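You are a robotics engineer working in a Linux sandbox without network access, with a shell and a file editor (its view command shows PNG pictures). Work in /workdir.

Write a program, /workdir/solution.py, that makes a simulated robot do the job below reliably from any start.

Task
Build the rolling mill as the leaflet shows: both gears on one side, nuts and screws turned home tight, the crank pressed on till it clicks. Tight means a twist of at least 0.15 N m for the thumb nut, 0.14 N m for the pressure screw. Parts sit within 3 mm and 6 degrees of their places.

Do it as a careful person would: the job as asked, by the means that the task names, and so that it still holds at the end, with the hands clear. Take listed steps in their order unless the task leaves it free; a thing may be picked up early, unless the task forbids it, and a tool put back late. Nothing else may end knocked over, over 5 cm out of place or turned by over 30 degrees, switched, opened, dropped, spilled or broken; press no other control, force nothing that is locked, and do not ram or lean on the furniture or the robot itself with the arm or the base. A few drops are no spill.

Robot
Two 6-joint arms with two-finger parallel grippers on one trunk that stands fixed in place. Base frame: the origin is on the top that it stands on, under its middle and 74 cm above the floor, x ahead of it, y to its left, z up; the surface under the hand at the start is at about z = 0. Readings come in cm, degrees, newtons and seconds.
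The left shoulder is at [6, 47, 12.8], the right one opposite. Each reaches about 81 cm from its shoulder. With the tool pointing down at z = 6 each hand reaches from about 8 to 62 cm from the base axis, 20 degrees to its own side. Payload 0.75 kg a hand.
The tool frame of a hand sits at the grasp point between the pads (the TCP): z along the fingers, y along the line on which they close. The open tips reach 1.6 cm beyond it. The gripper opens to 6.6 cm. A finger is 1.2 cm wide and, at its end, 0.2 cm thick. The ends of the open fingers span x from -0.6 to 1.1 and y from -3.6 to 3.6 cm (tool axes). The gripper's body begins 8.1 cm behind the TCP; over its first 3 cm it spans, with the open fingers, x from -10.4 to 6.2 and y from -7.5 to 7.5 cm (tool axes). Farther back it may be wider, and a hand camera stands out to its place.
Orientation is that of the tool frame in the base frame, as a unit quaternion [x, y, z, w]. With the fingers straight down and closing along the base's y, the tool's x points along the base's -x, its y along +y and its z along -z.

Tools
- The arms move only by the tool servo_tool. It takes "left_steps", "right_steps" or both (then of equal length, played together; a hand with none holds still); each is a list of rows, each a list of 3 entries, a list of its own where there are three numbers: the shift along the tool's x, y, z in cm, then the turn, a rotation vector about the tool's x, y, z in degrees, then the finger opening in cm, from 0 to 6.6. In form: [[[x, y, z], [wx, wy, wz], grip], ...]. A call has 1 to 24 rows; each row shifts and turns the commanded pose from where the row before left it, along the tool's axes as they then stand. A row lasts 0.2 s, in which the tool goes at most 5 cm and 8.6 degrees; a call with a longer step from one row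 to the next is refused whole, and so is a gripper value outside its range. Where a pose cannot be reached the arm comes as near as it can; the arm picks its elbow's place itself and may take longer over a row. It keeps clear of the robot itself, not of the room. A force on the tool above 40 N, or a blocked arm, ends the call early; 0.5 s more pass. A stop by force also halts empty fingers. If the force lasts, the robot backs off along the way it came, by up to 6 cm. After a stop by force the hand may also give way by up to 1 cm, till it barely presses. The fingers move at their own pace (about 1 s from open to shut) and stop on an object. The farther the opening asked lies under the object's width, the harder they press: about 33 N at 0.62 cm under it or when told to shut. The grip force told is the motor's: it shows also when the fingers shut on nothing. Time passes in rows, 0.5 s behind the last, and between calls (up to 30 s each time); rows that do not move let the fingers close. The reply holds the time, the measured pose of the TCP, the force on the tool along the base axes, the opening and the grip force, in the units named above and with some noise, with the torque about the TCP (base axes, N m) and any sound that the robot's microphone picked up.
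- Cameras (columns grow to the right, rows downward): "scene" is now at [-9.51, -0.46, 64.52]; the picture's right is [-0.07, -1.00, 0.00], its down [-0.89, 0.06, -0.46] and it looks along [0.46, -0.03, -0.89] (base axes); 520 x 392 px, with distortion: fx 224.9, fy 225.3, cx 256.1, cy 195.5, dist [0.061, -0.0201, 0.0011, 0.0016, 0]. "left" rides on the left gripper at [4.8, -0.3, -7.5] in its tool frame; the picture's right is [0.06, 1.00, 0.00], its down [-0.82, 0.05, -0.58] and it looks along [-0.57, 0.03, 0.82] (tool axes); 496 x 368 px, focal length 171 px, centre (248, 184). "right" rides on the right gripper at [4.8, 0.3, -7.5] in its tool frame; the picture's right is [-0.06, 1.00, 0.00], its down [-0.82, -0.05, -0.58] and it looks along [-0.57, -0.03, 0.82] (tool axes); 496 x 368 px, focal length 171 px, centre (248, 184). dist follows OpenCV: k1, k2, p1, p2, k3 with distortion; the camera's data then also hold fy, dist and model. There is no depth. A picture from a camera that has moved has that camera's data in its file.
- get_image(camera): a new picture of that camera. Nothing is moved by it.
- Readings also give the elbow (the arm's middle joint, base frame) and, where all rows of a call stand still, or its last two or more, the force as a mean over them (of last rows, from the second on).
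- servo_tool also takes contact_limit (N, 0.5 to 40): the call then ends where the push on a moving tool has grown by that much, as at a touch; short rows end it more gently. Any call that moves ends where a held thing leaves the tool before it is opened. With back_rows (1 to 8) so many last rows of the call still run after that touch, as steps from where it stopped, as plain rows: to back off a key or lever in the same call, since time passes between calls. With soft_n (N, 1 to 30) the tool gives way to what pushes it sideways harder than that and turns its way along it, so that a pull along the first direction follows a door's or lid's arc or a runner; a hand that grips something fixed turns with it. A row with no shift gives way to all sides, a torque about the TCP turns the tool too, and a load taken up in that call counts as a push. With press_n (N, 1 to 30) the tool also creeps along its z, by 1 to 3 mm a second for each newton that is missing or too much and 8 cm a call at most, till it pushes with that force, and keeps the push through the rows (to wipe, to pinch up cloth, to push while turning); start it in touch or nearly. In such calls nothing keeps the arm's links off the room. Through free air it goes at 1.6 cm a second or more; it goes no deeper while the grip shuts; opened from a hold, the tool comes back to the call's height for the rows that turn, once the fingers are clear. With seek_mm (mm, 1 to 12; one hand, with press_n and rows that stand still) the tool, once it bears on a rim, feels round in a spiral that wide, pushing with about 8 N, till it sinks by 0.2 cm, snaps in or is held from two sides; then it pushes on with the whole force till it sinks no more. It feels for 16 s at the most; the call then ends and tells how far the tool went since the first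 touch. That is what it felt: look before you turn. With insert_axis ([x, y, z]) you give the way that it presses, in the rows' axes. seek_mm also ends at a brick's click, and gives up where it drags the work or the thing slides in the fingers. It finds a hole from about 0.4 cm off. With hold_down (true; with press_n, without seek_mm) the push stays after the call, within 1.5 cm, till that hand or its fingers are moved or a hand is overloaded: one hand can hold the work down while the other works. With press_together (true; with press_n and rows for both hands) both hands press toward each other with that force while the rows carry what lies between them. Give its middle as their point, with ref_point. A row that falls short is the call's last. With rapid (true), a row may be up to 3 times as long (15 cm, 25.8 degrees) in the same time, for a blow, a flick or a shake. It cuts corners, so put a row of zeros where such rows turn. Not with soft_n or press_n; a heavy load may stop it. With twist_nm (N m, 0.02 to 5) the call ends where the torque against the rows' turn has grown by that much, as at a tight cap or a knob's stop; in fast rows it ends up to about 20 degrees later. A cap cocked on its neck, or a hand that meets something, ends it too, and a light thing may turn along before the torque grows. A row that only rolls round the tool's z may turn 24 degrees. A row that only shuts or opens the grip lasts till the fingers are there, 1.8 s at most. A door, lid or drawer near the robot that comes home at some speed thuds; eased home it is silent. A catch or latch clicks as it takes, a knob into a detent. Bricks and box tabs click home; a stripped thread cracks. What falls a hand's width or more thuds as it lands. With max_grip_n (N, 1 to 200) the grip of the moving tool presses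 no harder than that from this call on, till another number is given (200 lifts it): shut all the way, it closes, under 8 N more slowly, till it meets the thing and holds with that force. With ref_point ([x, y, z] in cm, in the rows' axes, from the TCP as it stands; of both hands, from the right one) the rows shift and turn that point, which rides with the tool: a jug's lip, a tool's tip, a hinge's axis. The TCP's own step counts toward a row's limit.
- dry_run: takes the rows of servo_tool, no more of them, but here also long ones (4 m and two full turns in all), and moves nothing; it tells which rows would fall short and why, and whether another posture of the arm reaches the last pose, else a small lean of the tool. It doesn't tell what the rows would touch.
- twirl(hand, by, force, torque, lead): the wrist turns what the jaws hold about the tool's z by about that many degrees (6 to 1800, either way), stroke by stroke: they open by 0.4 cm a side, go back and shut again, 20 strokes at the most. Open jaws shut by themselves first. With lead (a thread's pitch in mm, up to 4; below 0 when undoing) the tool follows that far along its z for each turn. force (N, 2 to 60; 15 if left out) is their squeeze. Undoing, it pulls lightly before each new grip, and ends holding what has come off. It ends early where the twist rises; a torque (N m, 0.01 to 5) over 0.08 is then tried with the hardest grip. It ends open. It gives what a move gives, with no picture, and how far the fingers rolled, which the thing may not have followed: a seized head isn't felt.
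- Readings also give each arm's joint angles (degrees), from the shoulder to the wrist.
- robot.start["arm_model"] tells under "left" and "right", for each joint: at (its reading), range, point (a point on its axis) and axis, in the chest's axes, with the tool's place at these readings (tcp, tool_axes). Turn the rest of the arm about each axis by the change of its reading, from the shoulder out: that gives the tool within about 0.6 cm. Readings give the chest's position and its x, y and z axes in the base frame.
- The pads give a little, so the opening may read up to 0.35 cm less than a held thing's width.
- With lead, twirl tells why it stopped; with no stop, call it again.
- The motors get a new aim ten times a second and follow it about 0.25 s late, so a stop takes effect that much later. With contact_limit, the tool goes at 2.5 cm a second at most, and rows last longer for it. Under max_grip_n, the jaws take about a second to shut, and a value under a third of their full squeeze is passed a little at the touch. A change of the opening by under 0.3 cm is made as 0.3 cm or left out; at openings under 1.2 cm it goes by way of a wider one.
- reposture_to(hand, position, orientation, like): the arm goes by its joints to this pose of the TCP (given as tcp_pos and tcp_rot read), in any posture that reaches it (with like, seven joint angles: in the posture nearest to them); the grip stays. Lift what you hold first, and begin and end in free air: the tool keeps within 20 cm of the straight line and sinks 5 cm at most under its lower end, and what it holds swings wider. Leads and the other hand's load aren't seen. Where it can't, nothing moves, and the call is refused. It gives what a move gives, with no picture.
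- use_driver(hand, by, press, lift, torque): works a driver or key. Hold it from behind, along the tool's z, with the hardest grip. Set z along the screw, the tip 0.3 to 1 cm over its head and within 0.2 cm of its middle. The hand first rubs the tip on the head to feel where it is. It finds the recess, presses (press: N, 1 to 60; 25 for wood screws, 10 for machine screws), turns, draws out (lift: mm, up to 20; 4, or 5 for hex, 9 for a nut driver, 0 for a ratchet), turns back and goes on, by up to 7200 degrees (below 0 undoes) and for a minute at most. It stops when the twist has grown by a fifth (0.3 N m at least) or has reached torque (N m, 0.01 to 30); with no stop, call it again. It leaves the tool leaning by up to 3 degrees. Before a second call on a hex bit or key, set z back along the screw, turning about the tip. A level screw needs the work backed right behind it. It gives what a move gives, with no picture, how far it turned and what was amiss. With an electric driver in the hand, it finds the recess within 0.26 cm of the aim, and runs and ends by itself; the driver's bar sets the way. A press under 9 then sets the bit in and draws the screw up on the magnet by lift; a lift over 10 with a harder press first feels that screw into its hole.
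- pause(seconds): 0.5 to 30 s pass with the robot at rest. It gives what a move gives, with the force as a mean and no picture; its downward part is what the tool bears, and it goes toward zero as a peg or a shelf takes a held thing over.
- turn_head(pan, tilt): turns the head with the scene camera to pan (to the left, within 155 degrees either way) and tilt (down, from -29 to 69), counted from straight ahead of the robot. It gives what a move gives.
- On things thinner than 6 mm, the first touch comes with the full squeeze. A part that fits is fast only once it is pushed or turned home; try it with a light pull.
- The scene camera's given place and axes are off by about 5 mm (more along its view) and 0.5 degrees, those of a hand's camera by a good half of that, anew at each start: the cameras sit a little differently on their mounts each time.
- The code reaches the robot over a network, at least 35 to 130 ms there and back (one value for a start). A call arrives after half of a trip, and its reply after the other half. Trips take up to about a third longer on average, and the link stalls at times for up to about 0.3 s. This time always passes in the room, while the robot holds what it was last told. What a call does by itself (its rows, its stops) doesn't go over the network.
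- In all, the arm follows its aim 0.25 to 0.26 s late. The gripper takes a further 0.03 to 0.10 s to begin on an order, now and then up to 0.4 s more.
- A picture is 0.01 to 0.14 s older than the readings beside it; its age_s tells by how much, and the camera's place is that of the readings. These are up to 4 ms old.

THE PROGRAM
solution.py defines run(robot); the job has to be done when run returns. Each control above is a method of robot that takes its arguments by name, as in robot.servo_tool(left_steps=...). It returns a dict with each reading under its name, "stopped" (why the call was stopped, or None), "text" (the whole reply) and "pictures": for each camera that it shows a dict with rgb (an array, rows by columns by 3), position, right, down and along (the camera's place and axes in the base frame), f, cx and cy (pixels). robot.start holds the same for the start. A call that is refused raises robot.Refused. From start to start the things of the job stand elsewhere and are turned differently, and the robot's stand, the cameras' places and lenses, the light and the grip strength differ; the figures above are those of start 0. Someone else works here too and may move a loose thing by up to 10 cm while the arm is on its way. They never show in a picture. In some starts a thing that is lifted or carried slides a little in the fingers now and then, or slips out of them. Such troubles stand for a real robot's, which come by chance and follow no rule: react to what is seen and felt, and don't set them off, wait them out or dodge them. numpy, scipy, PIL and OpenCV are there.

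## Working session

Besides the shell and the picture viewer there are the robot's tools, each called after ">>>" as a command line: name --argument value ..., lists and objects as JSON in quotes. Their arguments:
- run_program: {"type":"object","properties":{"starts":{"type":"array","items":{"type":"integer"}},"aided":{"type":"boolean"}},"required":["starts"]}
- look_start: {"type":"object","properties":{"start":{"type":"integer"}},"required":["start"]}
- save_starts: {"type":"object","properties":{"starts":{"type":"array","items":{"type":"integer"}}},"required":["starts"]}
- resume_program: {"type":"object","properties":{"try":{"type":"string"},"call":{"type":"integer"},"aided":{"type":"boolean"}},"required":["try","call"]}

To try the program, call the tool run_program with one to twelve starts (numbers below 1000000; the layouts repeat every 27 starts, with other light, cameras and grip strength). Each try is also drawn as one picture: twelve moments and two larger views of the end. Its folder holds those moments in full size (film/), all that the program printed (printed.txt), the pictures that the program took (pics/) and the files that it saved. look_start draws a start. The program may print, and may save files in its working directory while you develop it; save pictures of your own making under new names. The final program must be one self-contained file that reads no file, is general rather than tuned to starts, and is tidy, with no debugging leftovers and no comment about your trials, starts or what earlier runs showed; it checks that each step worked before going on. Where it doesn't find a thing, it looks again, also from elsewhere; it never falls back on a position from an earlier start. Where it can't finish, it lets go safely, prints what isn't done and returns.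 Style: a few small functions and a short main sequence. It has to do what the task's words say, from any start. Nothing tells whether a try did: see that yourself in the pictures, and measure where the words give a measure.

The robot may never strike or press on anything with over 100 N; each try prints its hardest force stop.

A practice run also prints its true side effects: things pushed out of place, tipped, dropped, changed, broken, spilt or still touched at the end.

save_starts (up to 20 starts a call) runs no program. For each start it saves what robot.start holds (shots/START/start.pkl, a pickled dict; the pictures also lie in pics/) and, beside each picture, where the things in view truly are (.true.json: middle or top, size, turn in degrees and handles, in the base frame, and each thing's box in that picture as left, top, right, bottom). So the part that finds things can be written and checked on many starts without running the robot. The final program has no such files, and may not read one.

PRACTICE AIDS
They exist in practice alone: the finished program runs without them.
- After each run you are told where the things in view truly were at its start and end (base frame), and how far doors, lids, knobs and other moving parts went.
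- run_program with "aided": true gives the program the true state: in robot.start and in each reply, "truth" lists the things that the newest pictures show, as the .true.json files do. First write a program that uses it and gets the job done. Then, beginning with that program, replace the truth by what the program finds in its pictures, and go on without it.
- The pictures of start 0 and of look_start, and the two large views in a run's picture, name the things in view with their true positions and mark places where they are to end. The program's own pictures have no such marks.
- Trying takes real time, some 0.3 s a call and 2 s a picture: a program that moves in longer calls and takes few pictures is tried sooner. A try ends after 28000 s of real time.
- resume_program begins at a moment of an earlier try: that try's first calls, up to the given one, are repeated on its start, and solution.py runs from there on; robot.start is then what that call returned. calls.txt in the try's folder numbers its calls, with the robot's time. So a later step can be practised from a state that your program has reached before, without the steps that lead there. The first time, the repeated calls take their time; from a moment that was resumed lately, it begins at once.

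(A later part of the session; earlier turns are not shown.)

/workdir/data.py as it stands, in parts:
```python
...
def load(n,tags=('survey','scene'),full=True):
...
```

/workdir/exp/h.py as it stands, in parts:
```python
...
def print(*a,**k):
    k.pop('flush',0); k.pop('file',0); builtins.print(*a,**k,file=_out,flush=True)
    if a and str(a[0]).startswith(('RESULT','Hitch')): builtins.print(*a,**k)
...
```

>>> resume_program --try "038_start10" --call 1018 --aided true

```text
start 10: the program ran to its end; ended at 2422 s after 318 calls; force stops 1, the hardest at 40 N; side effects: mill crank is still touched; mill crank does not stay where it was left; picture: runs/039_start10/film.png
truly, at the start (base frame, cm): bronze bearing middle [0.7, -14.9, 2.5], turned -136.0 degrees; bronze bearing middle [5.1, -23.2, 2.5], turned -148.0 degrees; bronze bearing middle [3.5, -31.1, 2.5], turned -92.0 degrees; bronze bearing middle [9.1, -10.6, 1.3], turned 98.0 degrees; pressure block middle [10.5, -24.5, 1.9], turned -92.0 degrees; pressure block middle [11.6, -30.2, 1.9], turned 30.0 degrees; drive roller middle [3.9, 25.4, 2.9], turned -54.0 degrees; top roller middle [10.3, 26.6, 2.9], turned -59.0 degrees; mill bridge middle [19.3, 26.2, 1.7], turned -88.0 degrees; thumb nut middle [13.0, -19.8, 1.5], turned -105.0 degrees; pressure screw middle [23.0, -17.7, 3.8], turned 88.0 degrees; thumb nut middle [16.7, -22.7, 1.5], turned 88.0 degrees; pressure screw middle [37.5, -27.6, 1.5], turned -88.0 degrees; mill crank middle [20.0, -31.1, 2.0], turned -2.0 degrees; fittings board middle [13.2, -24.6, 1.5], turned -92.0 degrees; roller board middle [12.3, 25.9, 1.6], turned -88.0 degrees
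truly, at the end (base frame, cm): bronze bearing middle [17.5, -2.4, 8.7], turned 90.0 degrees; bronze bearing middle [17.5, -2.4, 12.2], turned 90.0 degrees; pressure block middle [17.5, -2.4, 14.0], turned -90.0 degrees; drive roller middle [17.5, 1.7, 8.6], turned -1.0 degrees; top roller middle [17.5, 2.7, 12.0], turned -3.0 degrees; mill bridge middle [17.6, 2.0, 16.5], turned -90.0 degrees; thumb nut middle [14.9, 6.4, 17.7], turned -66.0 degrees; pressure screw middle [17.6, -2.4, 18.1], turned 131.0 degrees; thumb nut middle [20.1, -2.4, 17.7], turned 54.0 degrees; pressure screw middle [17.5, 6.4, 18.1], turned -135.0 degrees; mill crank middle [17.4, -11.5, 5.9], turned 163.0 degrees; mill frame middle [17.5, 2.0, 8.9], turned -90.0 degrees; roller board middle [12.4, 25.9, 1.6], turned -88.0 degrees; fittings board middle [13.2, -24.6, 1.5], turned -92.0 degrees; rolling mill leaflet middle [47.6, 12.4, 13.3], turned -67.0 degrees
Hitch: the crank has slipped
Hitch: the right arm has no clear way
Hitch: the crank has turned in the fingers
Hitch: the crank does not click
RESULT [1336 t2422 cpu106] (h) (h) (h) (h) 243 MB
```

```bash
cd /workdir; cut -c1-250 runs/039_start10/log.txt | head -230
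```

```text
  examined [1026 t1884 cpu4] right crank [ 20.01 -30.79   2.03] up [ 0.  1. -0.] 0.69 3
  clear out [1026 t1884 cpu11] crank [ 20.01 -30.79   2.03]
   closed [1032 t1913 cpu17] 0.74 lean 0 off [-0.13  0.01 -0.05]
  set aside [1033 t1915 cpu17] right
   let go [1035 t1921 cpu17] [ 7.87 -9.06  1.57 85.55 33.05 34.01] [0.7, 0.3, 2.1]
  examined [1052 t1951 cpu20] right crank [29.   -8.46  1.28] up [ 0.  1. -0.] 0.7 3
  pick [1052 t1951 cpu21] right crank lean 50>41 cost 10.9 to [17.38 -9.4   0.23]
   closed [1060 t1969 cpu21] 2.3 lean 50 off [ 0.24  0.15 -0.02]
   load [1063 t1971 cpu21] moved [-0.1   0.01  0.04 -0.17  0.54  0.48] est [28.91 -8.67  4.95] tilt 89.3 TRUE [28.8, -9.0, 4.9] 90 6.0
   picked [1063 t1971 cpu21] 2.3 vs plan [-0.1   0.02  0.17 -0.3   0.54  0.48]
   ! [1064 t1974 cpu21] servo_tool stopped in row 5 (right hand): the held thing left the tool; the commanded pose is now the measured one stopped in row 5 (right hand): the held thing left the tool; the commanded pose is now the measured one
   TROUBLE in fetch [1064 t1974 cpu21] the crank has slipped
   TROUBLE in fit_crank [1064 t1974 cpu21] the crank has slipped
Hitch: the crank has slipped
== checkpoint trouble [1064 t1974 cpu21]
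overview [1066 t1978 cpu23] frame [17.57  2.43  0.06] 0.72 fittings board [ 13.19 -24.4   -2.16] 0.63 roller board [12.39 26.15  1.73] 0.51 leaflet [44.94 10.64 14.77] 0.38
survey [1089 t2015 cpu28] cra[37.8 -4.5  1.4]0.64
  examined [1098 t2037 cpu30] right crank [37.8  -4.51  1.33] up [-0. -1. -0.] 0.62 3
  clear out [1098 t2037 cpu35] crank [37.8  -4.51  1.33]
   closed [1103 t2056 cpu42] 0.78 lean 0 off [-0.28  0.14 -0.35]
  set aside [1104 t2058 cpu42] right
   let go [1106 t2062 cpu42] [ 10.47  -5.82   1.66 -58.05  85.72 -86.84] [0.5, 1.1, 1.1]
  examined [1122 t2086 cpu44] right crank [30.71 -6.67  1.27] up [-0. -1.  0.] 0.66 3
  pick [1122 t2086 cpu45] right crank lean 30>61 cost 18.1 to [20.76 -9.69  0.23]
   TROUBLE in pick [1122 t2086 cpu56] the right arm has no clear way
   TROUBLE in fetch [1122 t2086 cpu56] the right arm has no clear way
   TROUBLE in fit_crank [1122 t2086 cpu56] the right arm has no clear way
Hitch: the right arm has no clear way
== checkpoint trouble [1122 t2086 cpu56]
   let go [1122 t2086 cpu56] None [0.4, 1.0, 2.4]
overview [1128 t2109 cpu68] frame [17.57  2.43  0.06] 0.72 fittings board [ 13.19 -24.4   -2.16] 0.63 roller board [12.39 26.15  1.73] 0.51 leaflet [47.24 12.18 20.94] 0.36
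  examined [1137 t2137 cpu70] right crank [30.73 -6.67  1.25] up [ 0. -1.  0.] 0.65 3
  pick [1137 t2137 cpu71] right crank lean 30>61 cost 17.9 to [20.76 -9.69  0.23]
   closed [1145 t2152 cpu71] 2.3 lean 30 off [-0.07 -0.14 -0.19]
   load [1148 t2154 cpu72] moved [-0.03 -0.09 -0.04 -0.61 -0.15 -0.1 ] est [30.64 -6.58  5.15] tilt 90.9 TRUE [30.5, -7.0, 5.0] 90 -69.0
   picked [1148 t2154 cpu72] 2.3 vs plan [-0.03 -0.28  0.07 -0.51 -0.15 -0.1 ]
   load [1152 t2162 cpu72] moved [-0.02  0.02 -0.    0.74  0.15  0.1 ] est [24.03 -7.94  6.44] tilt 11.3 TRUE [23.9, -8.3, 6.3] 11 28.0
   let go [1154 t2165 cpu72] [  3.32 -11.59   0.38  -2.46  11.03  27.6 ] [0.3, -1.1, 4.7]
  examined [1167 t2183 cpu74] right crank [24.1  -7.74  3.23] up [-0.2   0.    0.98] 0.62 3
  pick [1167 t2183 cpu80] right crank lean 39>41 cost 5.0 to [17.58 -3.87  8.65]
   closed [1176 t2205 cpu81] 2.34 lean 39 off [-0.04 -0.01  0.01]
   load [1179 t2207 cpu81] moved [-0.05 -0.04 -0.01  0.42 -0.38 -0.94] est [24.02 -8.01  7.13] tilt 11.4 TRUE [24.0, -8.3, 7.1] 11 27.0
   picked [1179 t2207 cpu81] 2.34 vs plan [-0.01 -0.04 -0.01  0.42 -0.28 -0.94]
   load [1185 t2218 cpu82] moved [ 0.   -0.01  0.01 -0.47 -0.29 -0.33] est [17.06 -9.85  5.51] tilt 89.8 TRUE [16.9, -10.0, 5.5] 90 178.0
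   sight [1185 t2218 cpu82] top [ 0.19  0.39 -0.02 -0.   -0.15  0.73]
   aimed [1197 t2241 cpu82] [0.05 0.02 0.03]
     push [1198 t2242 cpu82] [-0.   -1.35 -0.  ] [ 0.15 -1.6  -0.17] [-3.2, -15.4, 2.8]
     push [1199 t2243 cpu82] [ 0.  -0.7 -0. ] [ 0.24 -1.52 -0.58] [-5.0, -22.2, 1.8]
     push [1200 t2244 cpu82] [ 0.  -2.4 -0. ] [ 0.09 -2.17  0.17] [3.2, 5.9, -2.9]
   load [1202 t2244 cpu83] moved [-0.04 -0.04  0.07 -1.16  8.31 -3.68] est [17.31 -9.35  5.41] tilt 98.6 TRUE [17.1, -9.5, 5.4] 99 148.0
   sight [1202 t2244 cpu84] top [ 0.27  0.31 -0.03  0.01 -0.12 -0.17]
   TROUBLE in insert [1202 t2244 cpu84] the crank has turned in the fingers
   TROUBLE in fit_crank [1202 t2244 cpu84] the crank has turned in the fingers
Hitch: the crank has turned in the fingers
== checkpoint trouble [1202 t2244 cpu84]
  set aside [1202 t2244 cpu84] right
   let go [1206 t2254 cpu84] [ 13.02  -6.96   8.4   67.7   86.38 -73.7 ] [0.5, 1.3, 0.9]
overview [1211 t2260 cpu86] frame [17.57  2.43  0.06] 0.72 fittings board [ 13.19 -24.4   -2.16] 0.63 roller board [12.39 26.15  1.73] 0.51 leaflet [47.24 12.18 20.94] 0.36
  examined [1218 t2279 cpu90] right crank [35.22 -7.05  1.3 ] up [ 0.01 -1.   -0.02] 0.72 3
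  pick [1218 t2279 cpu91] right crank lean 41>51 cost 10.7 to [20.76 -9.69  0.23]
   closed [1224 t2289 cpu91] 2.3 lean 41 off [0.06 0.14 0.04]
   load [1227 t2291 cpu91] moved [-0.09 -0.05  0.15  1.74  0.61  1.62] est [35.23 -7.22  4.99] tilt 88.8 TRUE [35.2, -7.5, 5.0] 89 -176.0
   picked [1227 t2291 cpu91] 2.3 vs plan [-0.09 -0.    0.28  2.    0.61  1.62]
   load [1232 t2304 cpu92] moved [ 0.01 -0.03  0.01  0.17  0.02  0.3 ] est [24.1  -7.86  6.43] tilt 11.1 TRUE [24.0, -8.3, 6.4] 10 27.0
   let go [1234 t2308 cpu92] [  2.98 -11.82   0.38  -2.7   11.57  27.31] [-0.4, -1.7, 7.2]
  examined [1247 t2325 cpu94] right crank [24.11 -7.75  3.28] up [-0.2   0.    0.98] 0.62 3
  pick [1247 t2325 cpu102] right crank lean 39>41 cost 5.0 to [17.58 -3.87  8.65]
   closed [1257 t2350 cpu103] 2.34 lean 39 off [ 0.05  0.06 -0.04]
   load [1260 t2352 cpu103] moved [-0.06 -0.03 -0.02  0.46 -0.34 -1.11] est [24.04 -8.01  7.2 ] tilt 11.3 TRUE [24.0, -8.3, 7.1] 11 25.0
   picked [1260 t2352 cpu103] 2.34 vs plan [-0.14 -0.03  0.01  0.47 -0.4  -1.11]
   load [1268 t2369 cpu105] moved [-0.01 -0.01  0.01 -0.12 -0.39 -0.28] est [17.22 -9.83  5.7 ] tilt 89.5 TRUE [17.0, -9.9, 5.6] 90 180.0
   sight [1268 t2369 cpu105] top [ 0.26  0.34 -0.05  0.   -0.12 -0.23]
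   aimed [1272 t2377 cpu105] [ 0.04 -0.03  0.02]
     push [1273 t2378 cpu105] [ 0.   -1.35 -0.  ] [-0.09 -1.44 -0.03] [-3.5, -10.3, 2.9]
     push [1274 t2379 cpu105] [ 0.  -0.7 -0. ] [-0.16 -1.01 -0.26] [-4.4, -10.7, -0.1]
     push [1275 t2380 cpu105] [ 0.  0. -0.] [-0.21 -0.68 -0.35] [-7.1, -22.8, 4.5]
     press [1279 t2388 cpu106] left [-0.06  8.23  8.56] [-1.7, 3.7, -0.7] 0.0
     press [1280 t2389 cpu106] left [-0.04  8.12  8.63] [-1.5, 4.2, -1.0] 0.0
     press [1281 t2390 cpu106] left [-0.01  7.96  8.71] [-2.4, 4.1, -0.9] 0.0
     press [1282 t2390 cpu106] left [-0.02  7.97  8.51] [-2.0, 8.7, -0.7] 0.0
     press [1283 t2391 cpu106] left [0.02 7.97 8.5 ] [-2.8, 9.8, -1.0] 0.0
     press [1284 t2392 cpu106] left [0.09 7.97 8.39] [-2.7, 12.3, -1.6] 0.0
     press [1285 t2393 cpu106] left [0.13 7.97 8.42] [-2.6, 14.5, -1.0] 0.0
     press [1286 t2394 cpu106] left [0.15 7.97 8.45] [-2.7, 15.0, -0.9] 0.0
     press [1287 t2394 cpu106] left [0.21 7.98 8.38] [-1.6, 18.1, -1.3] 0.0
     press [1288 t2395 cpu106] left [0.27 7.98 8.42] [-1.5, 19.2, -2.0] 0.0
     press [1289 t2396 cpu106] left [0.35 7.97 8.34] [-1.6, 21.4, -2.5] 0.0
     press [1290 t2397 cpu106] left [0.26 7.99 8.38] [-1.6, 23.0, -1.5] 0.0
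     press [1291 t2398 cpu106] left [0.2  7.98 8.39] [-1.8, 26.1, -2.0] 0.0
     press [1292 t2398 cpu106] left [0.1  7.9  8.44] [-2.4, 26.0, -1.8] 0.0
     press [1293 t2399 cpu106] left [0.07 7.67 8.6 ] [-2.6, 27.4, -2.0] 0.0
     press [1295 t2400 cpu106] right [  0.03  -6.71   8.25  63.29  75.8  -76.72] [-4.9, -16.6, 0.8] 2.3 [17.2, -8.3, 5.2] 134.0 98
     press [1297 t2401 cpu106] right [  0.    -6.49   8.28  63.25  75.67 -76.95] [-5.0, -13.7, -1.9] 2.3 [17.2, -8.2, 5.3] 145.0 95
     press [1299 t2402 cpu106] right [  0.03  -6.2    8.31  63.24  75.68 -76.95] [-4.1, -8.1, -5.7] 2.3 [17.2, -8.2, 5.6] 170.0 91
     press [1301 t2402 cpu106] right [  0.01  -6.15   8.3   63.13  75.57 -77.02] [-4.1, -8.3, -7.5] 2.3 [17.2, -8.2, 5.6] 174.0 91
     press [1303 t2403 cpu106] right [  0.02  -6.12   8.29  63.08  75.5  -77.56] [-5.9, -12.1, -6.4] 2.3 [17.2, -8.1, 5.6] 177.0 91
     press [1305 t2404 cpu106] right [  0.03  -6.07   8.3   62.4   75.62 -78.13] [-5.3, -13.0, -8.0] 2.3 [17.2, -8.1, 5.7] 179.0 90
     press [1307 t2405 cpu106] right [  0.03  -6.05   8.3   62.29  75.51 -78.21] [-6.7, -14.9, -7.1] 2.3 [17.2, -8.1, 5.7] -180.0 90
     press [1309 t2406 cpu106] right [  0.03  -6.04   8.3   61.82  75.4  -78.27] [-7.6, -17.1, -9.1] 2.3 [17.2, -8.1, 5.7] -179.0 90
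     press [1311 t2407 cpu106] right [  0.03  -6.03   8.31  61.42  75.36 -78.09] [-7.2, -19.6, -7.6] 2.3 [17.2, -8.1, 5.7] -179.0 90
     press [1313 t2408 cpu106] right [  0.02  -6.02   8.3   61.15  75.09 -78.25] [-9.6, -22.6, -8.4] 2.3 [17.2, -8.1, 5.7] -179.0 90
     press [1315 t2409 cpu106] right [  0.04  -5.93   8.36  60.82  75.14 -78.23] [-9.3, -22.6, -8.0] 2.3 [17.2, -8.1, 5.7] -179.0 90
     press [1317 t2410 cpu106] right [  0.06  -5.79   8.4   60.94  75.13 -78.16] [-8.7, -22.6, -8.7] 2.3 [17.2, -8.1, 5.7] -179.0 90
     press [1319 t2410 cpu106] right [  0.05  -5.7    8.47  60.6   75.13 -78.45] [-10.0, -25.5, -7.6] 2.3 [17.2, -8.1, 5.7] -178.0 90
     press [1321 t2411 cpu106] right [  0.06  -5.69   8.47  60.48  75.02 -78.52] [-10.7, -28.7, -7.0] 2.3 [17.2, -8.1, 5.7] -178.0 90
     press [1323 t2412 cpu106] right [  0.07  -5.67   8.47  60.03  75.03 -78.87] [-12.1, -35.3, -2.3] 2.3 [17.2, -8.1, 5.7] -178.0 90
     press [1325 t2413 cpu106] right [  0.08  -5.66   8.47  59.93  75.   -79.02] [-11.6, -36.8, -3.4] 2.3 [17.2, -8.1, 5.7] -178.0 90
   ! [1326 t2414 cpu106] servo_tool stopped in row 1 (right hand): the force on the tool passed its limit at 40 N (the readings are from after the stop); the commanded pose is now the measured one stops so far: 1, the hardest at 40 N | stopped in row
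     press [1327 t2414 cpu106] right [  0.08  -5.69   8.44  59.69  74.89 -79.16] [1.2, 0.8, -0.1] 2.3 [17.2, -8.1, 5.7] -179.0 90
     press [1329 t2415 cpu106] right [  0.1   -5.62   8.46  62.32  75.97 -77.65] [-0.6, -2.7, -6.5] 2.3 [17.2, -8.1, 5.6] 180.0 90
     press [1330 t2416 cpu106] left [0.57 8.58 8.31] [2.4, -3.8, -1.0] 0.0
     press [1332 t2418 cpu106] right [  0.08  -6.6    8.53  64.43  76.29 -76.33] [2.5, 6.7, -4.0] 2.3 [17.2, -9.0, 5.6] 171.0 91
     press [1333 t2419 cpu106] left [0.93 9.88 7.73] [3.2, -5.5, -1.2] 0.0
     press [1334 t2420 cpu106] left [ 0.86 12.37  7.91] [2.8, -4.9, -0.5] 0.0
     press [1336 t2422 cpu106] right [  0.27  -9.2    8.88  65.71  76.14 -76.19] [2.8, 4.7, -3.1] 2.3 [17.4, -11.5, 5.9] 163.0 92
   TROUBLE in fit_crank [1336 t2422 cpu106] the crank does not click
Hitch: the crank does not click
== checkpoint trouble [1336 t2422 cpu106]
RESULT [1336 t2422 cpu106] (h) (h) (h) (h) 243 MB
```

View /workdir/runs/039_start10/film.png

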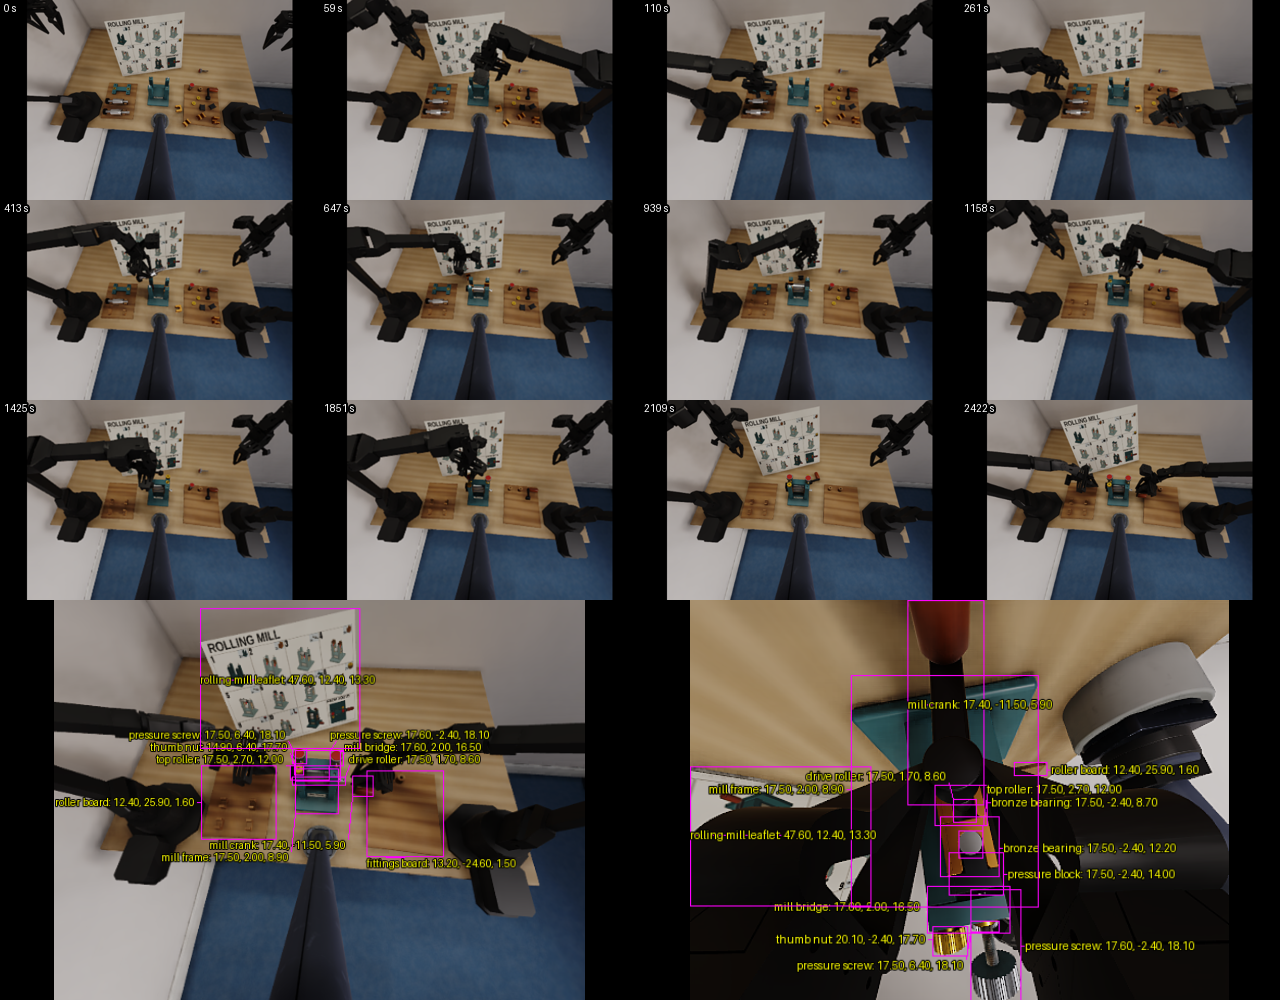

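```bash
cd /workdir; for r in 038_start5 038_start8 038_start15 038_start17 036_start1 036_start2 036_start6 037_start7; do echo == $r; grep -E "snap|click" -B4 -A1 runs/$r/log.txt | cut -c1-200 | tail -7; grep TRUE runs/$r/log.txt | tail -1; done
```

```text
== 038_start5
     press [1241 t2187 cpu326] right [  0.    -6.53   8.69  88.57  12.71 -11.97] [-8.2, -18.5, 2.5] 0.74
     press [1242 t2188 cpu326] right [  0.    -6.52   8.68  88.57  12.71 -11.97] [-8.4, -19.7, 2.0] 0.74
     press [1243 t2189 cpu326] right [ -0.    -6.51   8.69  88.46  12.98 -12.02] [-8.0, -21.3, 1.8] 0.74
     press [1244 t2190 cpu327] right [  0.    -6.5    8.69  88.39  13.28 -11.94] [-8.1, -23.8, 4.2] 0.74
   ! [1245 t2190 cpu327] servo_tool None heard: snap
     press [1245 t2190 cpu327] right [  0.03  -6.41   8.69  88.31  13.38 -11.83] [-9.7, -26.0, 6.2] 0.74
   TRUE [18.2, -8.0, 5.7] off 0.08 frame ([17.5, 2.0, 8.9], -90.0, 0)
== 038_start8
--
     press [1343 t2435 cpu384] right [  0.01  -6.43   8.73  88.99  12.9  -11.41] [-6.0, -16.8, 3.5] 0.74
     press [1344 t2436 cpu384] right [  0.01  -6.42   8.72  88.63  13.16 -11.52] [-7.6, -20.5, 4.5] 0.74
     press [1345 t2436 cpu384] right [  0.01  -6.41   8.71  88.63  13.16 -11.52] [-7.7, -22.9, 4.3] 0.74
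     press [1346 t2437 cpu384] right [  0.01  -6.41   8.71  88.46  13.49 -11.41] [-7.5, -23.5, 4.5] 0.74
   ! [1347 t2438 cpu384] servo_tool None heard: snap | stops so far: 1, the hardest at 40 N
     press [1347 t2438 cpu384] right [  0.03  -6.32   8.73  88.33  13.6  -11.45] [-8.4, -27.4, 5.8] 0.74
   TRUE [18.2, -8.0, 5.7] off 0.08 frame ([17.5, 2.0, 8.9], -90.0, 0)
== 038_start15
     press [1133 t2157 cpu536] right [  0.12  -6.42   8.69  88.82  12.46 -11.95] [-6.0, -16.9, 3.7] 0.74
     press [1134 t2158 cpu536] right [  0.14  -6.4    8.68  88.65  12.79 -11.85] [-7.6, -20.7, 3.5] 0.74
     press [1135 t2158 cpu536] right [  0.13  -6.4    8.67  88.6   12.99 -11.65] [-8.6, -22.0, 4.7] 0.74
     press [1136 t2159 cpu536] right [  0.13  -6.38   8.67  88.5   13.22 -11.66] [-8.3, -23.7, 4.7] 0.74
   ! [1137 t2160 cpu536] servo_tool None heard: snap
     press [1137 t2160 cpu536] right [  0.16  -6.29   8.69  88.39  13.24 -11.64] [-7.0, -25.0, 6.1] 0.74
   TRUE [18.2, -8.0, 5.7] off 0.08 frame ([17.5, 2.0, 8.9], -90.0, 0)
== 038_start17
--
     press [1212 t2259 cpu302] right [  0.1   -6.49   8.66  88.44  12.55 -11.45] [-5.8, -16.2, 2.6] 0.72
     press [1213 t2260 cpu302] right [  0.11  -6.47   8.67  88.31  12.78 -11.61] [-7.5, -20.3, 2.8] 0.72
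     press [1214 t2260 cpu302] right [  0.11  -6.46   8.65  88.14  13.11 -11.49] [-8.0, -21.7, 3.7] 0.72
     press [1215 t2261 cpu302] right [  0.09  -6.43   8.65  88.05  13.31 -11.45] [-8.6, -26.0, 4.7] 0.72
   ! [1216 t2262 cpu302] servo_tool None heard: snap | stops so far: 1, the hardest at 40 N
     press [1216 t2262 cpu302] right [  0.08  -6.33   8.67  88.1   13.49 -11.27] [-8.5, -26.7, 4.9] 0.72
   TRUE [18.2, -8.0, 5.7] off 0.08 frame ([17.5, 2.0, 8.9], -90.0, 0)
== 036_start1
     press [1104 t2132 cpu341] right [ 0.36 -8.89  8.44] [-2.1, -20.6, -1.1]
     press [1105 t2133 cpu341] right [ 0.31 -8.95  8.35] [-1.4, -20.7, 0.3]
     press [1106 t2134 cpu341] right [ 0.26 -8.97  8.33] [-2.8, -24.5, -0.8]
     press [1107 t2135 cpu341] right [ 0.27 -8.96  8.37] [-2.5, -25.1, -1.6]
   ! [1108 t2136 cpu341] servo_tool None heard: snap
     press [1108 t2136 cpu341] right [ 0.22 -8.87  8.44] [-2.8, -28.2, -1.3]
   TRUE [17.4, -8.0, 5.6] off 0.21 frame ([17.5, 2.0, 8.9], -90.0, 0)
== 036_start2
     press [1113 t2059 cpu331] left [0.39 7.78 8.45] [-0.9, 13.1, 0.8]
     press [1114 t2060 cpu331] left [0.18 7.79 8.36] [-0.7, 14.5, -0.4]
     press [1115 t2061 cpu331] left [0.14 7.79 8.34] [-1.7, 16.5, -0.6]
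     press [1116 t2062 cpu331] left [0.16 7.79 8.4 ] [-2.5, 20.9, -1.2]
   ! [1117 t2062 cpu331] servo_tool None heard: snap
     press [1117 t2062 cpu331] left [0.11 7.76 8.47] [-1.3, 20.8, -1.7]
   TRUE [17.5, -8.0, 5.6] off 0.18 frame ([17.5, 2.0, 8.9], -90.0, 0)
== 036_start6
--
     press [1498 t2568 cpu400] right [ 0.14 -9.07  8.49] [-2.2, -24.4, -1.1]
     press [1499 t2569 cpu400] right [ 0.17 -8.97  8.47] [-1.5, -28.4, -1.2]
     press [1500 t2570 cpu400] left [0.4  7.9  8.36] [-1.1, 17.6, 0.6]
     press [1501 t2571 cpu400] left [0.23 7.92 8.32] [-0.1, 19.8, -1.9]
   ! [1502 t2571 cpu400] servo_tool None heard: snap
     press [1502 t2571 cpu400] left [0.03 7.91 8.31] [-1.6, 21.6, -2.4]
   TRUE [17.4, -8.0, 5.6] off 0.21 frame ([17.5, 2.0, 8.9], -90.0, 0)
== 037_start7
     press [1012 t1869 cpu19] right [  0.01  -6.36   8.69  89.04  12.83 -11.38] [-5.5, -14.9, 0.9] 0.74 [20.5, -8.0, 7.8] 1.0 90
     press [1014 t1870 cpu19] right [  0.02  -6.37   8.69  88.91  12.97 -11.47] [-6.1, -16.3, 2.0] 0.74 [20.5, -8.0, 7.8] 1.0 90
     press [1016 t1871 cpu19] right [  0.05  -6.37   8.68  88.59  13.47 -11.51] [-7.5, -19.7, 3.1] 0.74 [20.5, -8.0, 7.8] 1.0 90
     press [1018 t1872 cpu19] right [  0.04  -6.35   8.67  88.54  13.66 -11.31] [-9.0, -23.1, 2.4] 0.74 [20.6, -8.0, 7.8] 1.0 90
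   ! [1019 t1873 cpu19] servo_tool None heard: snap
     press [1020 t1873 cpu19] right [  0.04  -6.27   8.67  88.4   13.58 -11.37] [-8.8, -25.9, 3.6] 0.74 [20.5, -7.9, 7.8] 1.0 90
   TRUE [18.2, -8.0, 5.7] off 0.72 frame ([17.5, 2.0, 8.9], -90.0, 0)
```

```bash
cd /workdir; for r in 038_start10 038_start18; do echo == $r; grep -E "press \[|TROUBLE|Hitch" runs/$r/log.txt | cut -c1-200 | grep -v left | tail -60; done
```

```text
== 038_start10
     press [1061 t1942 cpu295] right [  0.07  -6.45   8.67  88.56  12.85 -11.65] [-6.5, -15.7, 1.6] 0.74
     press [1062 t1943 cpu295] right [  0.07  -6.46   8.67  88.46  13.16 -11.74] [-8.8, -20.1, 1.6] 0.74
     press [1063 t1943 cpu295] right [  0.07  -6.46   8.67  88.46  13.16 -11.74] [-8.0, -19.8, 2.2] 0.74
     press [1064 t1944 cpu295] right [  0.07  -6.45   8.67  88.28  13.46 -11.59] [-8.2, -25.1, 3.3] 0.74
     press [1065 t1945 cpu295] right [  0.07  -6.45   8.66  88.19  13.69 -11.59] [-9.9, -27.5, 4.1] 0.74
     press [1066 t1946 cpu295] right [  0.08  -6.45   8.67  88.1   13.88 -11.56] [-10.8, -30.8, 4.1] 0.74
     press [1067 t1946 cpu295] right [  0.08  -6.45   8.67  88.12  13.96 -11.47] [-11.8, -31.2, 5.4] 0.74
     press [1068 t1947 cpu295] right [  0.08  -6.47   8.67  87.94  14.3  -11.35] [-11.9, -36.0, 5.8] 0.7
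     press [1069 t1948 cpu295] right [  0.06  -6.55   8.68  87.48  14.57 -11.44] [-1.9, -3.6, 0.5] 0.74
     press [1070 t1949 cpu295] right [  0.09  -6.42   8.65  88.28  13.09 -11.4 ] [1.4, -10.8, 1.3] 0.74
     press [1072 t1951 cpu295] right [  0.06  -6.47   8.67  89.91  12.12 -11.1 ] [5.5, 7.0, -1.7] 0.74
     press [1075 t1955 cpu295] right [ -0.09  -9.08   8.75  90.1   12.08 -11.43] [4.6, 6.7, -2.5] 0.74
   TROUBLE in fit_crank [1075 t1955 cpu295] the crank does not click
Hitch: the crank does not click
   TROUBLE in insert [1124 t2055 cpu315] the crank has slipped
   TROUBLE in fit_crank [1124 t2055 cpu315] the crank has slipped
Hitch: the crank has slipped
     press [1197 t2179 cpu335] right [  0.08  -6.44   8.67  89.11  12.54 -11.85] [-5.1, -12.7, 2.9] 0.74
     press [1198 t2180 cpu335] right [  0.08  -6.45   8.67  89.    12.56 -11.82] [-6.3, -16.3, 2.7] 0.74
     press [1199 t2180 cpu335] right [  0.08  -6.45   8.67  88.77  12.73 -11.88] [-8.0, -19.6, 3.0] 0.74
     press [1200 t2181 cpu335] right [  0.08  -6.46   8.66  88.69  12.83 -11.77] [-8.3, -23.5, 3.2] 0.74
     press [1201 t2182 cpu335] right [  0.09  -6.46   8.65  88.58  12.86 -11.74] [-9.9, -26.3, 3.5] 0.74
     press [1202 t2183 cpu335] right [  0.09  -6.48   8.66  88.51  13.17 -11.65] [-10.7, -29.3, 5.5] 0.74
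     press [1203 t2183 cpu335] right [  0.09  -6.49   8.66  88.42  13.36 -11.62] [-10.7, -32.8, 5.6] 0.7
     press [1204 t2184 cpu335] right [  0.1   -6.48   8.68  88.32  13.67 -11.7 ] [-12.3, -36.5, 6.3] 0.7
     press [1205 t2185 cpu335] right [  0.09  -6.51   8.68  88.06  13.71 -11.81] [-1.2, -3.4, -0.5] 0.74
     press [1206 t2186 cpu335] right [  0.1   -6.5    8.64  88.19  13.11 -11.45] [0.2, -12.1, -0.5] 0.74
     press [1208 t2188 cpu335] right [  0.06  -6.52   8.73  89.88  11.73 -11.17] [4.6, 6.3, -2.6] 0.74
     press [1211 t2192 cpu335] right [  0.18  -9.17   8.84  90.04  11.69 -11.1 ] [5.3, 6.8, -2.5] 0.74
   TROUBLE in fit_crank [1211 t2192 cpu335] the crank does not click
Hitch: the crank does not click
     press [1291 t2334 cpu357] right [  0.08  -6.46   8.7   88.92  12.72 -11.79] [-8.1, -16.4, 2.0] 0.74
     press [1292 t2335 cpu357] right [  0.08  -6.48   8.69  88.63  13.08 -11.65] [-9.0, -21.0, 2.5] 0.74
     press [1293 t2336 cpu357] right [  0.08  -6.48   8.69  88.51  13.18 -11.7 ] [-9.2, -23.8, 3.6] 0.74
     press [1294 t2337 cpu357] right [  0.08  -6.5    8.69  88.33  13.52 -11.59] [-12.1, -29.4, 4.9] 0.7
     press [1295 t2337 cpu357] right [  0.09  -6.51   8.69  88.24  13.71 -11.55] [-13.1, -30.8, 4.1] 0.7
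     press [1296 t2338 cpu357] right [  0.11  -6.49   8.73  88.11  13.93 -11.72] [-12.9, -33.5, 5.5] 0.7
     press [1297 t2339 cpu357] right [  0.1   -6.5    8.74  88.16  14.19 -11.63] [-13.6, -36.5, 6.8] 0.7
     press [1298 t2340 cpu357] right [  0.1   -6.52   8.75  87.93  14.27 -11.6 ] [-1.7, -2.2, 0.3] 0.74
     press [1299 t2341 cpu357] right [  0.1   -6.5    8.72  88.03  14.04 -11.61] [-1.9, -17.5, 3.1] 0.7
     press [1301 t2343 cpu357] right [  0.09  -6.44   8.71  89.54  11.97 -11.29] [4.7, 5.3, -0.7] 0.74
     press [1304 t2346 cpu357] right [  0.2   -8.92   8.6   89.89  11.76 -11.33] [5.2, 7.7, -2.5] 0.74
   TROUBLE in fit_crank [1304 t2346 cpu357] the crank does not click
Hitch: the crank does not click
== 038_start18
   TROUBLE in aim_at [768 t1434 cpu284] something stops the right arm
   TROUBLE in insert [768 t1434 cpu284] something stops the right arm
   TROUBLE in assemble [768 t1434 cpu284] something stops the right arm
Hitch: something stops the right arm
   TROUBLE in sight [1282 t2452 cpu511] the frame is not where it was
   TROUBLE in insert [1282 t2452 cpu511] the frame is not where it was
   TROUBLE in fit_crank [1282 t2452 cpu511] the frame is not where it was
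Hitch: the frame is not where it was
     press [1385 t2623 cpu529] right [ 0.21 -6.42  8.78 89.62  8.46 -8.23] [-5.2, -16.3, 1.2] 0.72
     press [1386 t2624 cpu529] right [ 0.22 -6.42  8.78 89.73  8.8  -8.06] [-7.2, -20.9, 3.9] 0.72
     press [1387 t2625 cpu529] right [ 0.21 -6.43  8.78 89.77  8.88 -7.98] [-9.2, -25.2, 4.7] 0.72
     press [1388 t2625 cpu529] right [ 0.21 -6.43  8.78 89.77  8.88 -7.98] [-7.2, -27.6, 5.3] 0.72
     press [1389 t2626 cpu529] right [ 0.21 -6.43  8.78 89.81  8.97 -7.89] [-8.1, -31.1, 7.1] 0.72
     press [1390 t2627 cpu529] right [ 0.22 -6.42  8.78 89.81  8.97 -7.9 ] [-8.1, -33.2, 7.8] 0.72
     press [1391 t2628 cpu529] right [ 0.22 -6.42  8.77 89.81  8.97 -7.9 ] [-8.9, -35.6, 8.7] 0.72
     press [1392 t2629 cpu529] right [ 0.23 -6.43  8.78 89.72  9.2  -7.9 ] [0.6, 0.5, 0.2] 0.72
     press [1393 t2630 cpu529] right [ 0.22 -6.43  8.78 89.73  9.16 -7.86] [2.8, -12.7, 2.4] 0.72
     press [1395 t2632 cpu529] right [ 0.16 -6.5   8.83 90.    7.37 -7.87] [6.6, 9.8, -4.0] 0.72
     press [1398 t2635 cpu529] right [ 0.16 -8.87  9.   90.45  7.71 -7.63] [5.7, 7.9, -2.7] 0.72
   TROUBLE in fit_crank [1398 t2635 cpu529] the crank does not click
Hitch: the crank does not click
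     press [1485 t2784 cpu544] right [ 0.16 -6.41  8.75 89.8   8.67 -8.01] [-6.7, -19.0, 1.1] 0.72
     press [1486 t2784 cpu544] right [ 0.17 -6.42  8.75 89.71  8.98 -8.09] [-7.9, -22.8, 3.8] 0.72
     press [1487 t2785 cpu544] right [ 0.17 -6.41  8.75 89.71  8.98 -8.09] [-0.8, -19.1, 8.6] 0.72
     press [1488 t2786 cpu544] right [ 0.16 -6.42  8.75 89.64  9.1  -7.98] [-2.9, -20.5, 8.6] 0.72
     press [1489 t2787 cpu544] right [ 0.16 -6.42  8.75 89.64  9.1  -7.98] [-6.3, -28.2, 6.5] 0.72
     press [1490 t2788 cpu544] right [ 0.16 -6.42  8.75 89.64  9.1  -7.98] [-5.1, -28.7, 7.5] 0.72
     press [1491 t2788 cpu544] right [ 0.16 -6.42  8.74 89.64  9.1  -7.98] [-3.2, -29.0, 8.6] 0.72
     press [1492 t2789 cpu544] right [ 0.17 -6.4   8.74 89.76  8.95 -7.89] [-4.3, -32.9, 9.1] 0.72
     press [1493 t2790 cpu544] right [ 0.17 -6.4   8.74 89.76  8.95 -7.89] [-7.2, -37.3, 8.5] 0.72
     press [1494 t2791 cpu544] right [ 0.18 -6.41  8.74 89.65  8.98 -7.86] [3.8, -10.4, 4.6] 0.72
     press [1496 t2793 cpu544] right [ 0.15 -6.4   8.74 89.83  8.15 -8.45] [7.3, 6.5, 1.4] 0.72
     press [1499 t2797 cpu544] right [ 0.01 -8.86  8.35 89.82  8.16 -8.35] [6.4, 6.5, -3.5] 0.72
   TROUBLE in fit_crank [1499 t2797 cpu544] the crank does not click
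Hitch: the crank does not click
   TROUBLE in insert [1667 t3070 cpu576] the crank does not go in
   TROUBLE in fit_crank [1667 t3070 cpu576] the crank does not go in
Hitch: the crank does not go in
```

```bash
cd /workdir; ls runs/039_start10/ runs/039_start10/pics | head -50; python3 - <<'E'
import pickle
L=pickle.load(open('/workdir/runs/039_start10/log.pkl','rb'))
for e in L:
    if e['n']>1260:
        t=e['truth']; t=t['things'] if isinstance(t,dict) else t
        print(e['n'],[(x['name'],x['centre'],x.get('yaw'),x.get('tilt')) for x in t if x['name'] in('drive roller','mill crank','mill frame')])
print(t[0])
E
```

```text
runs/039_start10/:
c1064.pkl
c1122.pkl
c1202.pkl
c1336.pkl
calls.txt
film
film.png
log.pkl
log.txt
pics
printed.txt
solution.py

runs/039_start10/pics:
1084_right.json
1084_right.png
1086_right.json
1086_right.png
1089_right.json
1089_right.png
1106_right.json
1106_right.png
1110_right.json
1110_right.png
1116_right.json
1116_right.png
1120_right.json
1120_right.png
1127_right.json
1127_right.png
1130_scene.json
1130_scene.png
1132_right.json
1132_right.png
1134_right.json
1134_right.png
1136_right.json
1136_right.png
1138_right.json
1138_right.png
1140_right.json
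1140_right.png
1142_right.json
1142_right.png
1145_right.json
1145_right.png
1148_right.json
1148_right.png
1151_right.json
1268 [('drive roller', [17.5, 1.9, 8.6], -2.0, 90), ('mill crank', [17.0, -9.9, 5.6], 180.0, 90), ('mill frame', [17.5, 2.0, 8.9], -90.0, 0)]
1295 [('drive roller', [17.6, 1.6, 8.6], 167.0, 90), ('mill crank', [17.2, -8.3, 5.2], 134.0, 98), ('mill frame', [17.5, 2.0, 8.9], -90.0, 0)]
1297 [('drive roller', [17.6, 1.6, 8.6], 160.0, 90), ('mill crank', [17.2, -8.2, 5.3], 145.0, 95), ('mill frame', [17.5, 2.0, 8.9], -90.0, 0)]
1299 [('drive roller', [17.6, 1.6, 8.6], -12.0, 90), ('mill crank', [17.2, -8.2, 5.6], 170.0, 91), ('mill frame', [17.5, 2.0, 8.9], -90.0, 0)]
1301 [('drive roller', [17.6, 1.6, 8.6], -17.0, 90), ('mill crank', [17.2, -8.2, 5.6], 174.0, 91), ('mill frame', [17.5, 2.0, 8.9], -90.0, 0)]
1303 [('drive roller', [17.6, 1.6, 8.6], -34.0, 90), ('mill crank', [17.2, -8.1, 5.6], 177.0, 91), ('mill frame', [17.5, 2.0, 8.9], -90.0, 0)]
1305 [('drive roller', [17.6, 1.6, 8.6], -156.0, 90), ('mill crank', [17.2, -8.1, 5.7], 179.0, 90), ('mill frame', [17.5, 2.0, 8.9], -90.0, 0)]
1307 [('drive roller', [17.6, 1.6, 8.6], -143.0, 90), ('mill crank', [17.2, -8.1, 5.7], -180.0, 90), ('mill frame', [17.5, 2.0, 8.9], -90.0, 0)]
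1309 [('drive roller', [17.6, 1.6, 8.6], -126.0, 90), ('mill crank', [17.2, -8.1, 5.7], -179.0, 90), ('mill frame', [17.5, 2.0, 8.9], -90.0, 0)]
1311 [('drive roller', [17.6, 1.6, 8.6], -120.0, 90), ('mill crank', [17.2, -8.1, 5.7], -179.0, 90), ('mill frame', [17.5, 2.0, 8.9], -90.0, 0)]
1313 [('drive roller', [17.6, 1.6, 8.6], -113.0, 90), ('mill crank', [17.2, -8.1, 5.7], -179.0, 90), ('mill frame', [17.5, 2.0, 8.9], -90.0, 0)]
1315 [('drive roller', [17.6, 1.6, 8.6], -65.0, 90), ('mill crank', [17.2, -8.1, 5.7], -179.0, 90), ('mill frame', [17.5, 2.0, 8.9], -90.0, 0)]
1317 [('drive roller', [17.6, 1.6, 8.6], -47.0, 90), ('mill crank', [17.2, -8.1, 5.7], -179.0, 90), ('mill frame', [17.5, 2.0, 8.9], -90.0, 0)]
1319 [('drive roller', [17.6, 1.6, 8.6], -43.0, 90), ('mill crank', [17.2, -8.1, 5.7], -178.0, 90), ('mill frame', [17.5, 2.0, 8.9], -90.0, 0)]
1321 [('drive roller', [17.6, 1.6, 8.6], -46.0, 90), ('mill crank', [17.2, -8.1, 5.7], -178.0, 90), ('mill frame', [17.5, 2.0, 8.9], -90.0, 0)]
1323 [('drive roller', [17.6, 1.6, 8.6], -61.0, 90), ('mill crank', [17.2, -8.1, 5.7], -178.0, 90), ('mill frame', [17.5, 2.0, 8.9], -90.0, 0)]
1325 [('drive roller', [17.6, 1.6, 8.6], -64.0, 90), ('mill crank', [17.2, -8.1, 5.7], -178.0, 90), ('mill frame', [17.5, 2.0, 8.9], -90.0, 0)]
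1327 [('drive roller', [17.6, 1.6, 8.6], -71.0, 90), ('mill crank', [17.2, -8.1, 5.7], -179.0, 90), ('mill frame', [17.5, 2.0, 8.9], -90.0, 0)]
1329 [('drive roller', [17.5, 1.7, 8.6], -1.0, 90), ('mill crank', [17.2, -8.1, 5.6], 180.0, 90), ('mill frame', [17.5, 2.0, 8.9], -90.0, 0)]
1332 [('drive roller', [17.6, 1.7, 8.6], -42.0, 90), ('mill crank', [17.2, -9.0, 5.6], 171.0, 91), ('mill frame', [17.5, 2.0, 8.9], -90.0, 0)]
1336 [('drive roller', [17.5, 1.7, 8.6], -1.0, 90), ('mill crank', [17.4, -11.5, 5.9], 163.0, 92), ('mill frame', [17.5, 2.0, 8.9], -90.0, 0)]
{'name': 'bronze bearing', 'centre': [17.5, -2.4, 8.7], 'size': [2.7, 3.8, 3.4], 'yaw': 90.0, 'tilt': 0, 'foot_top_z': [7.0, 10.4]}
```

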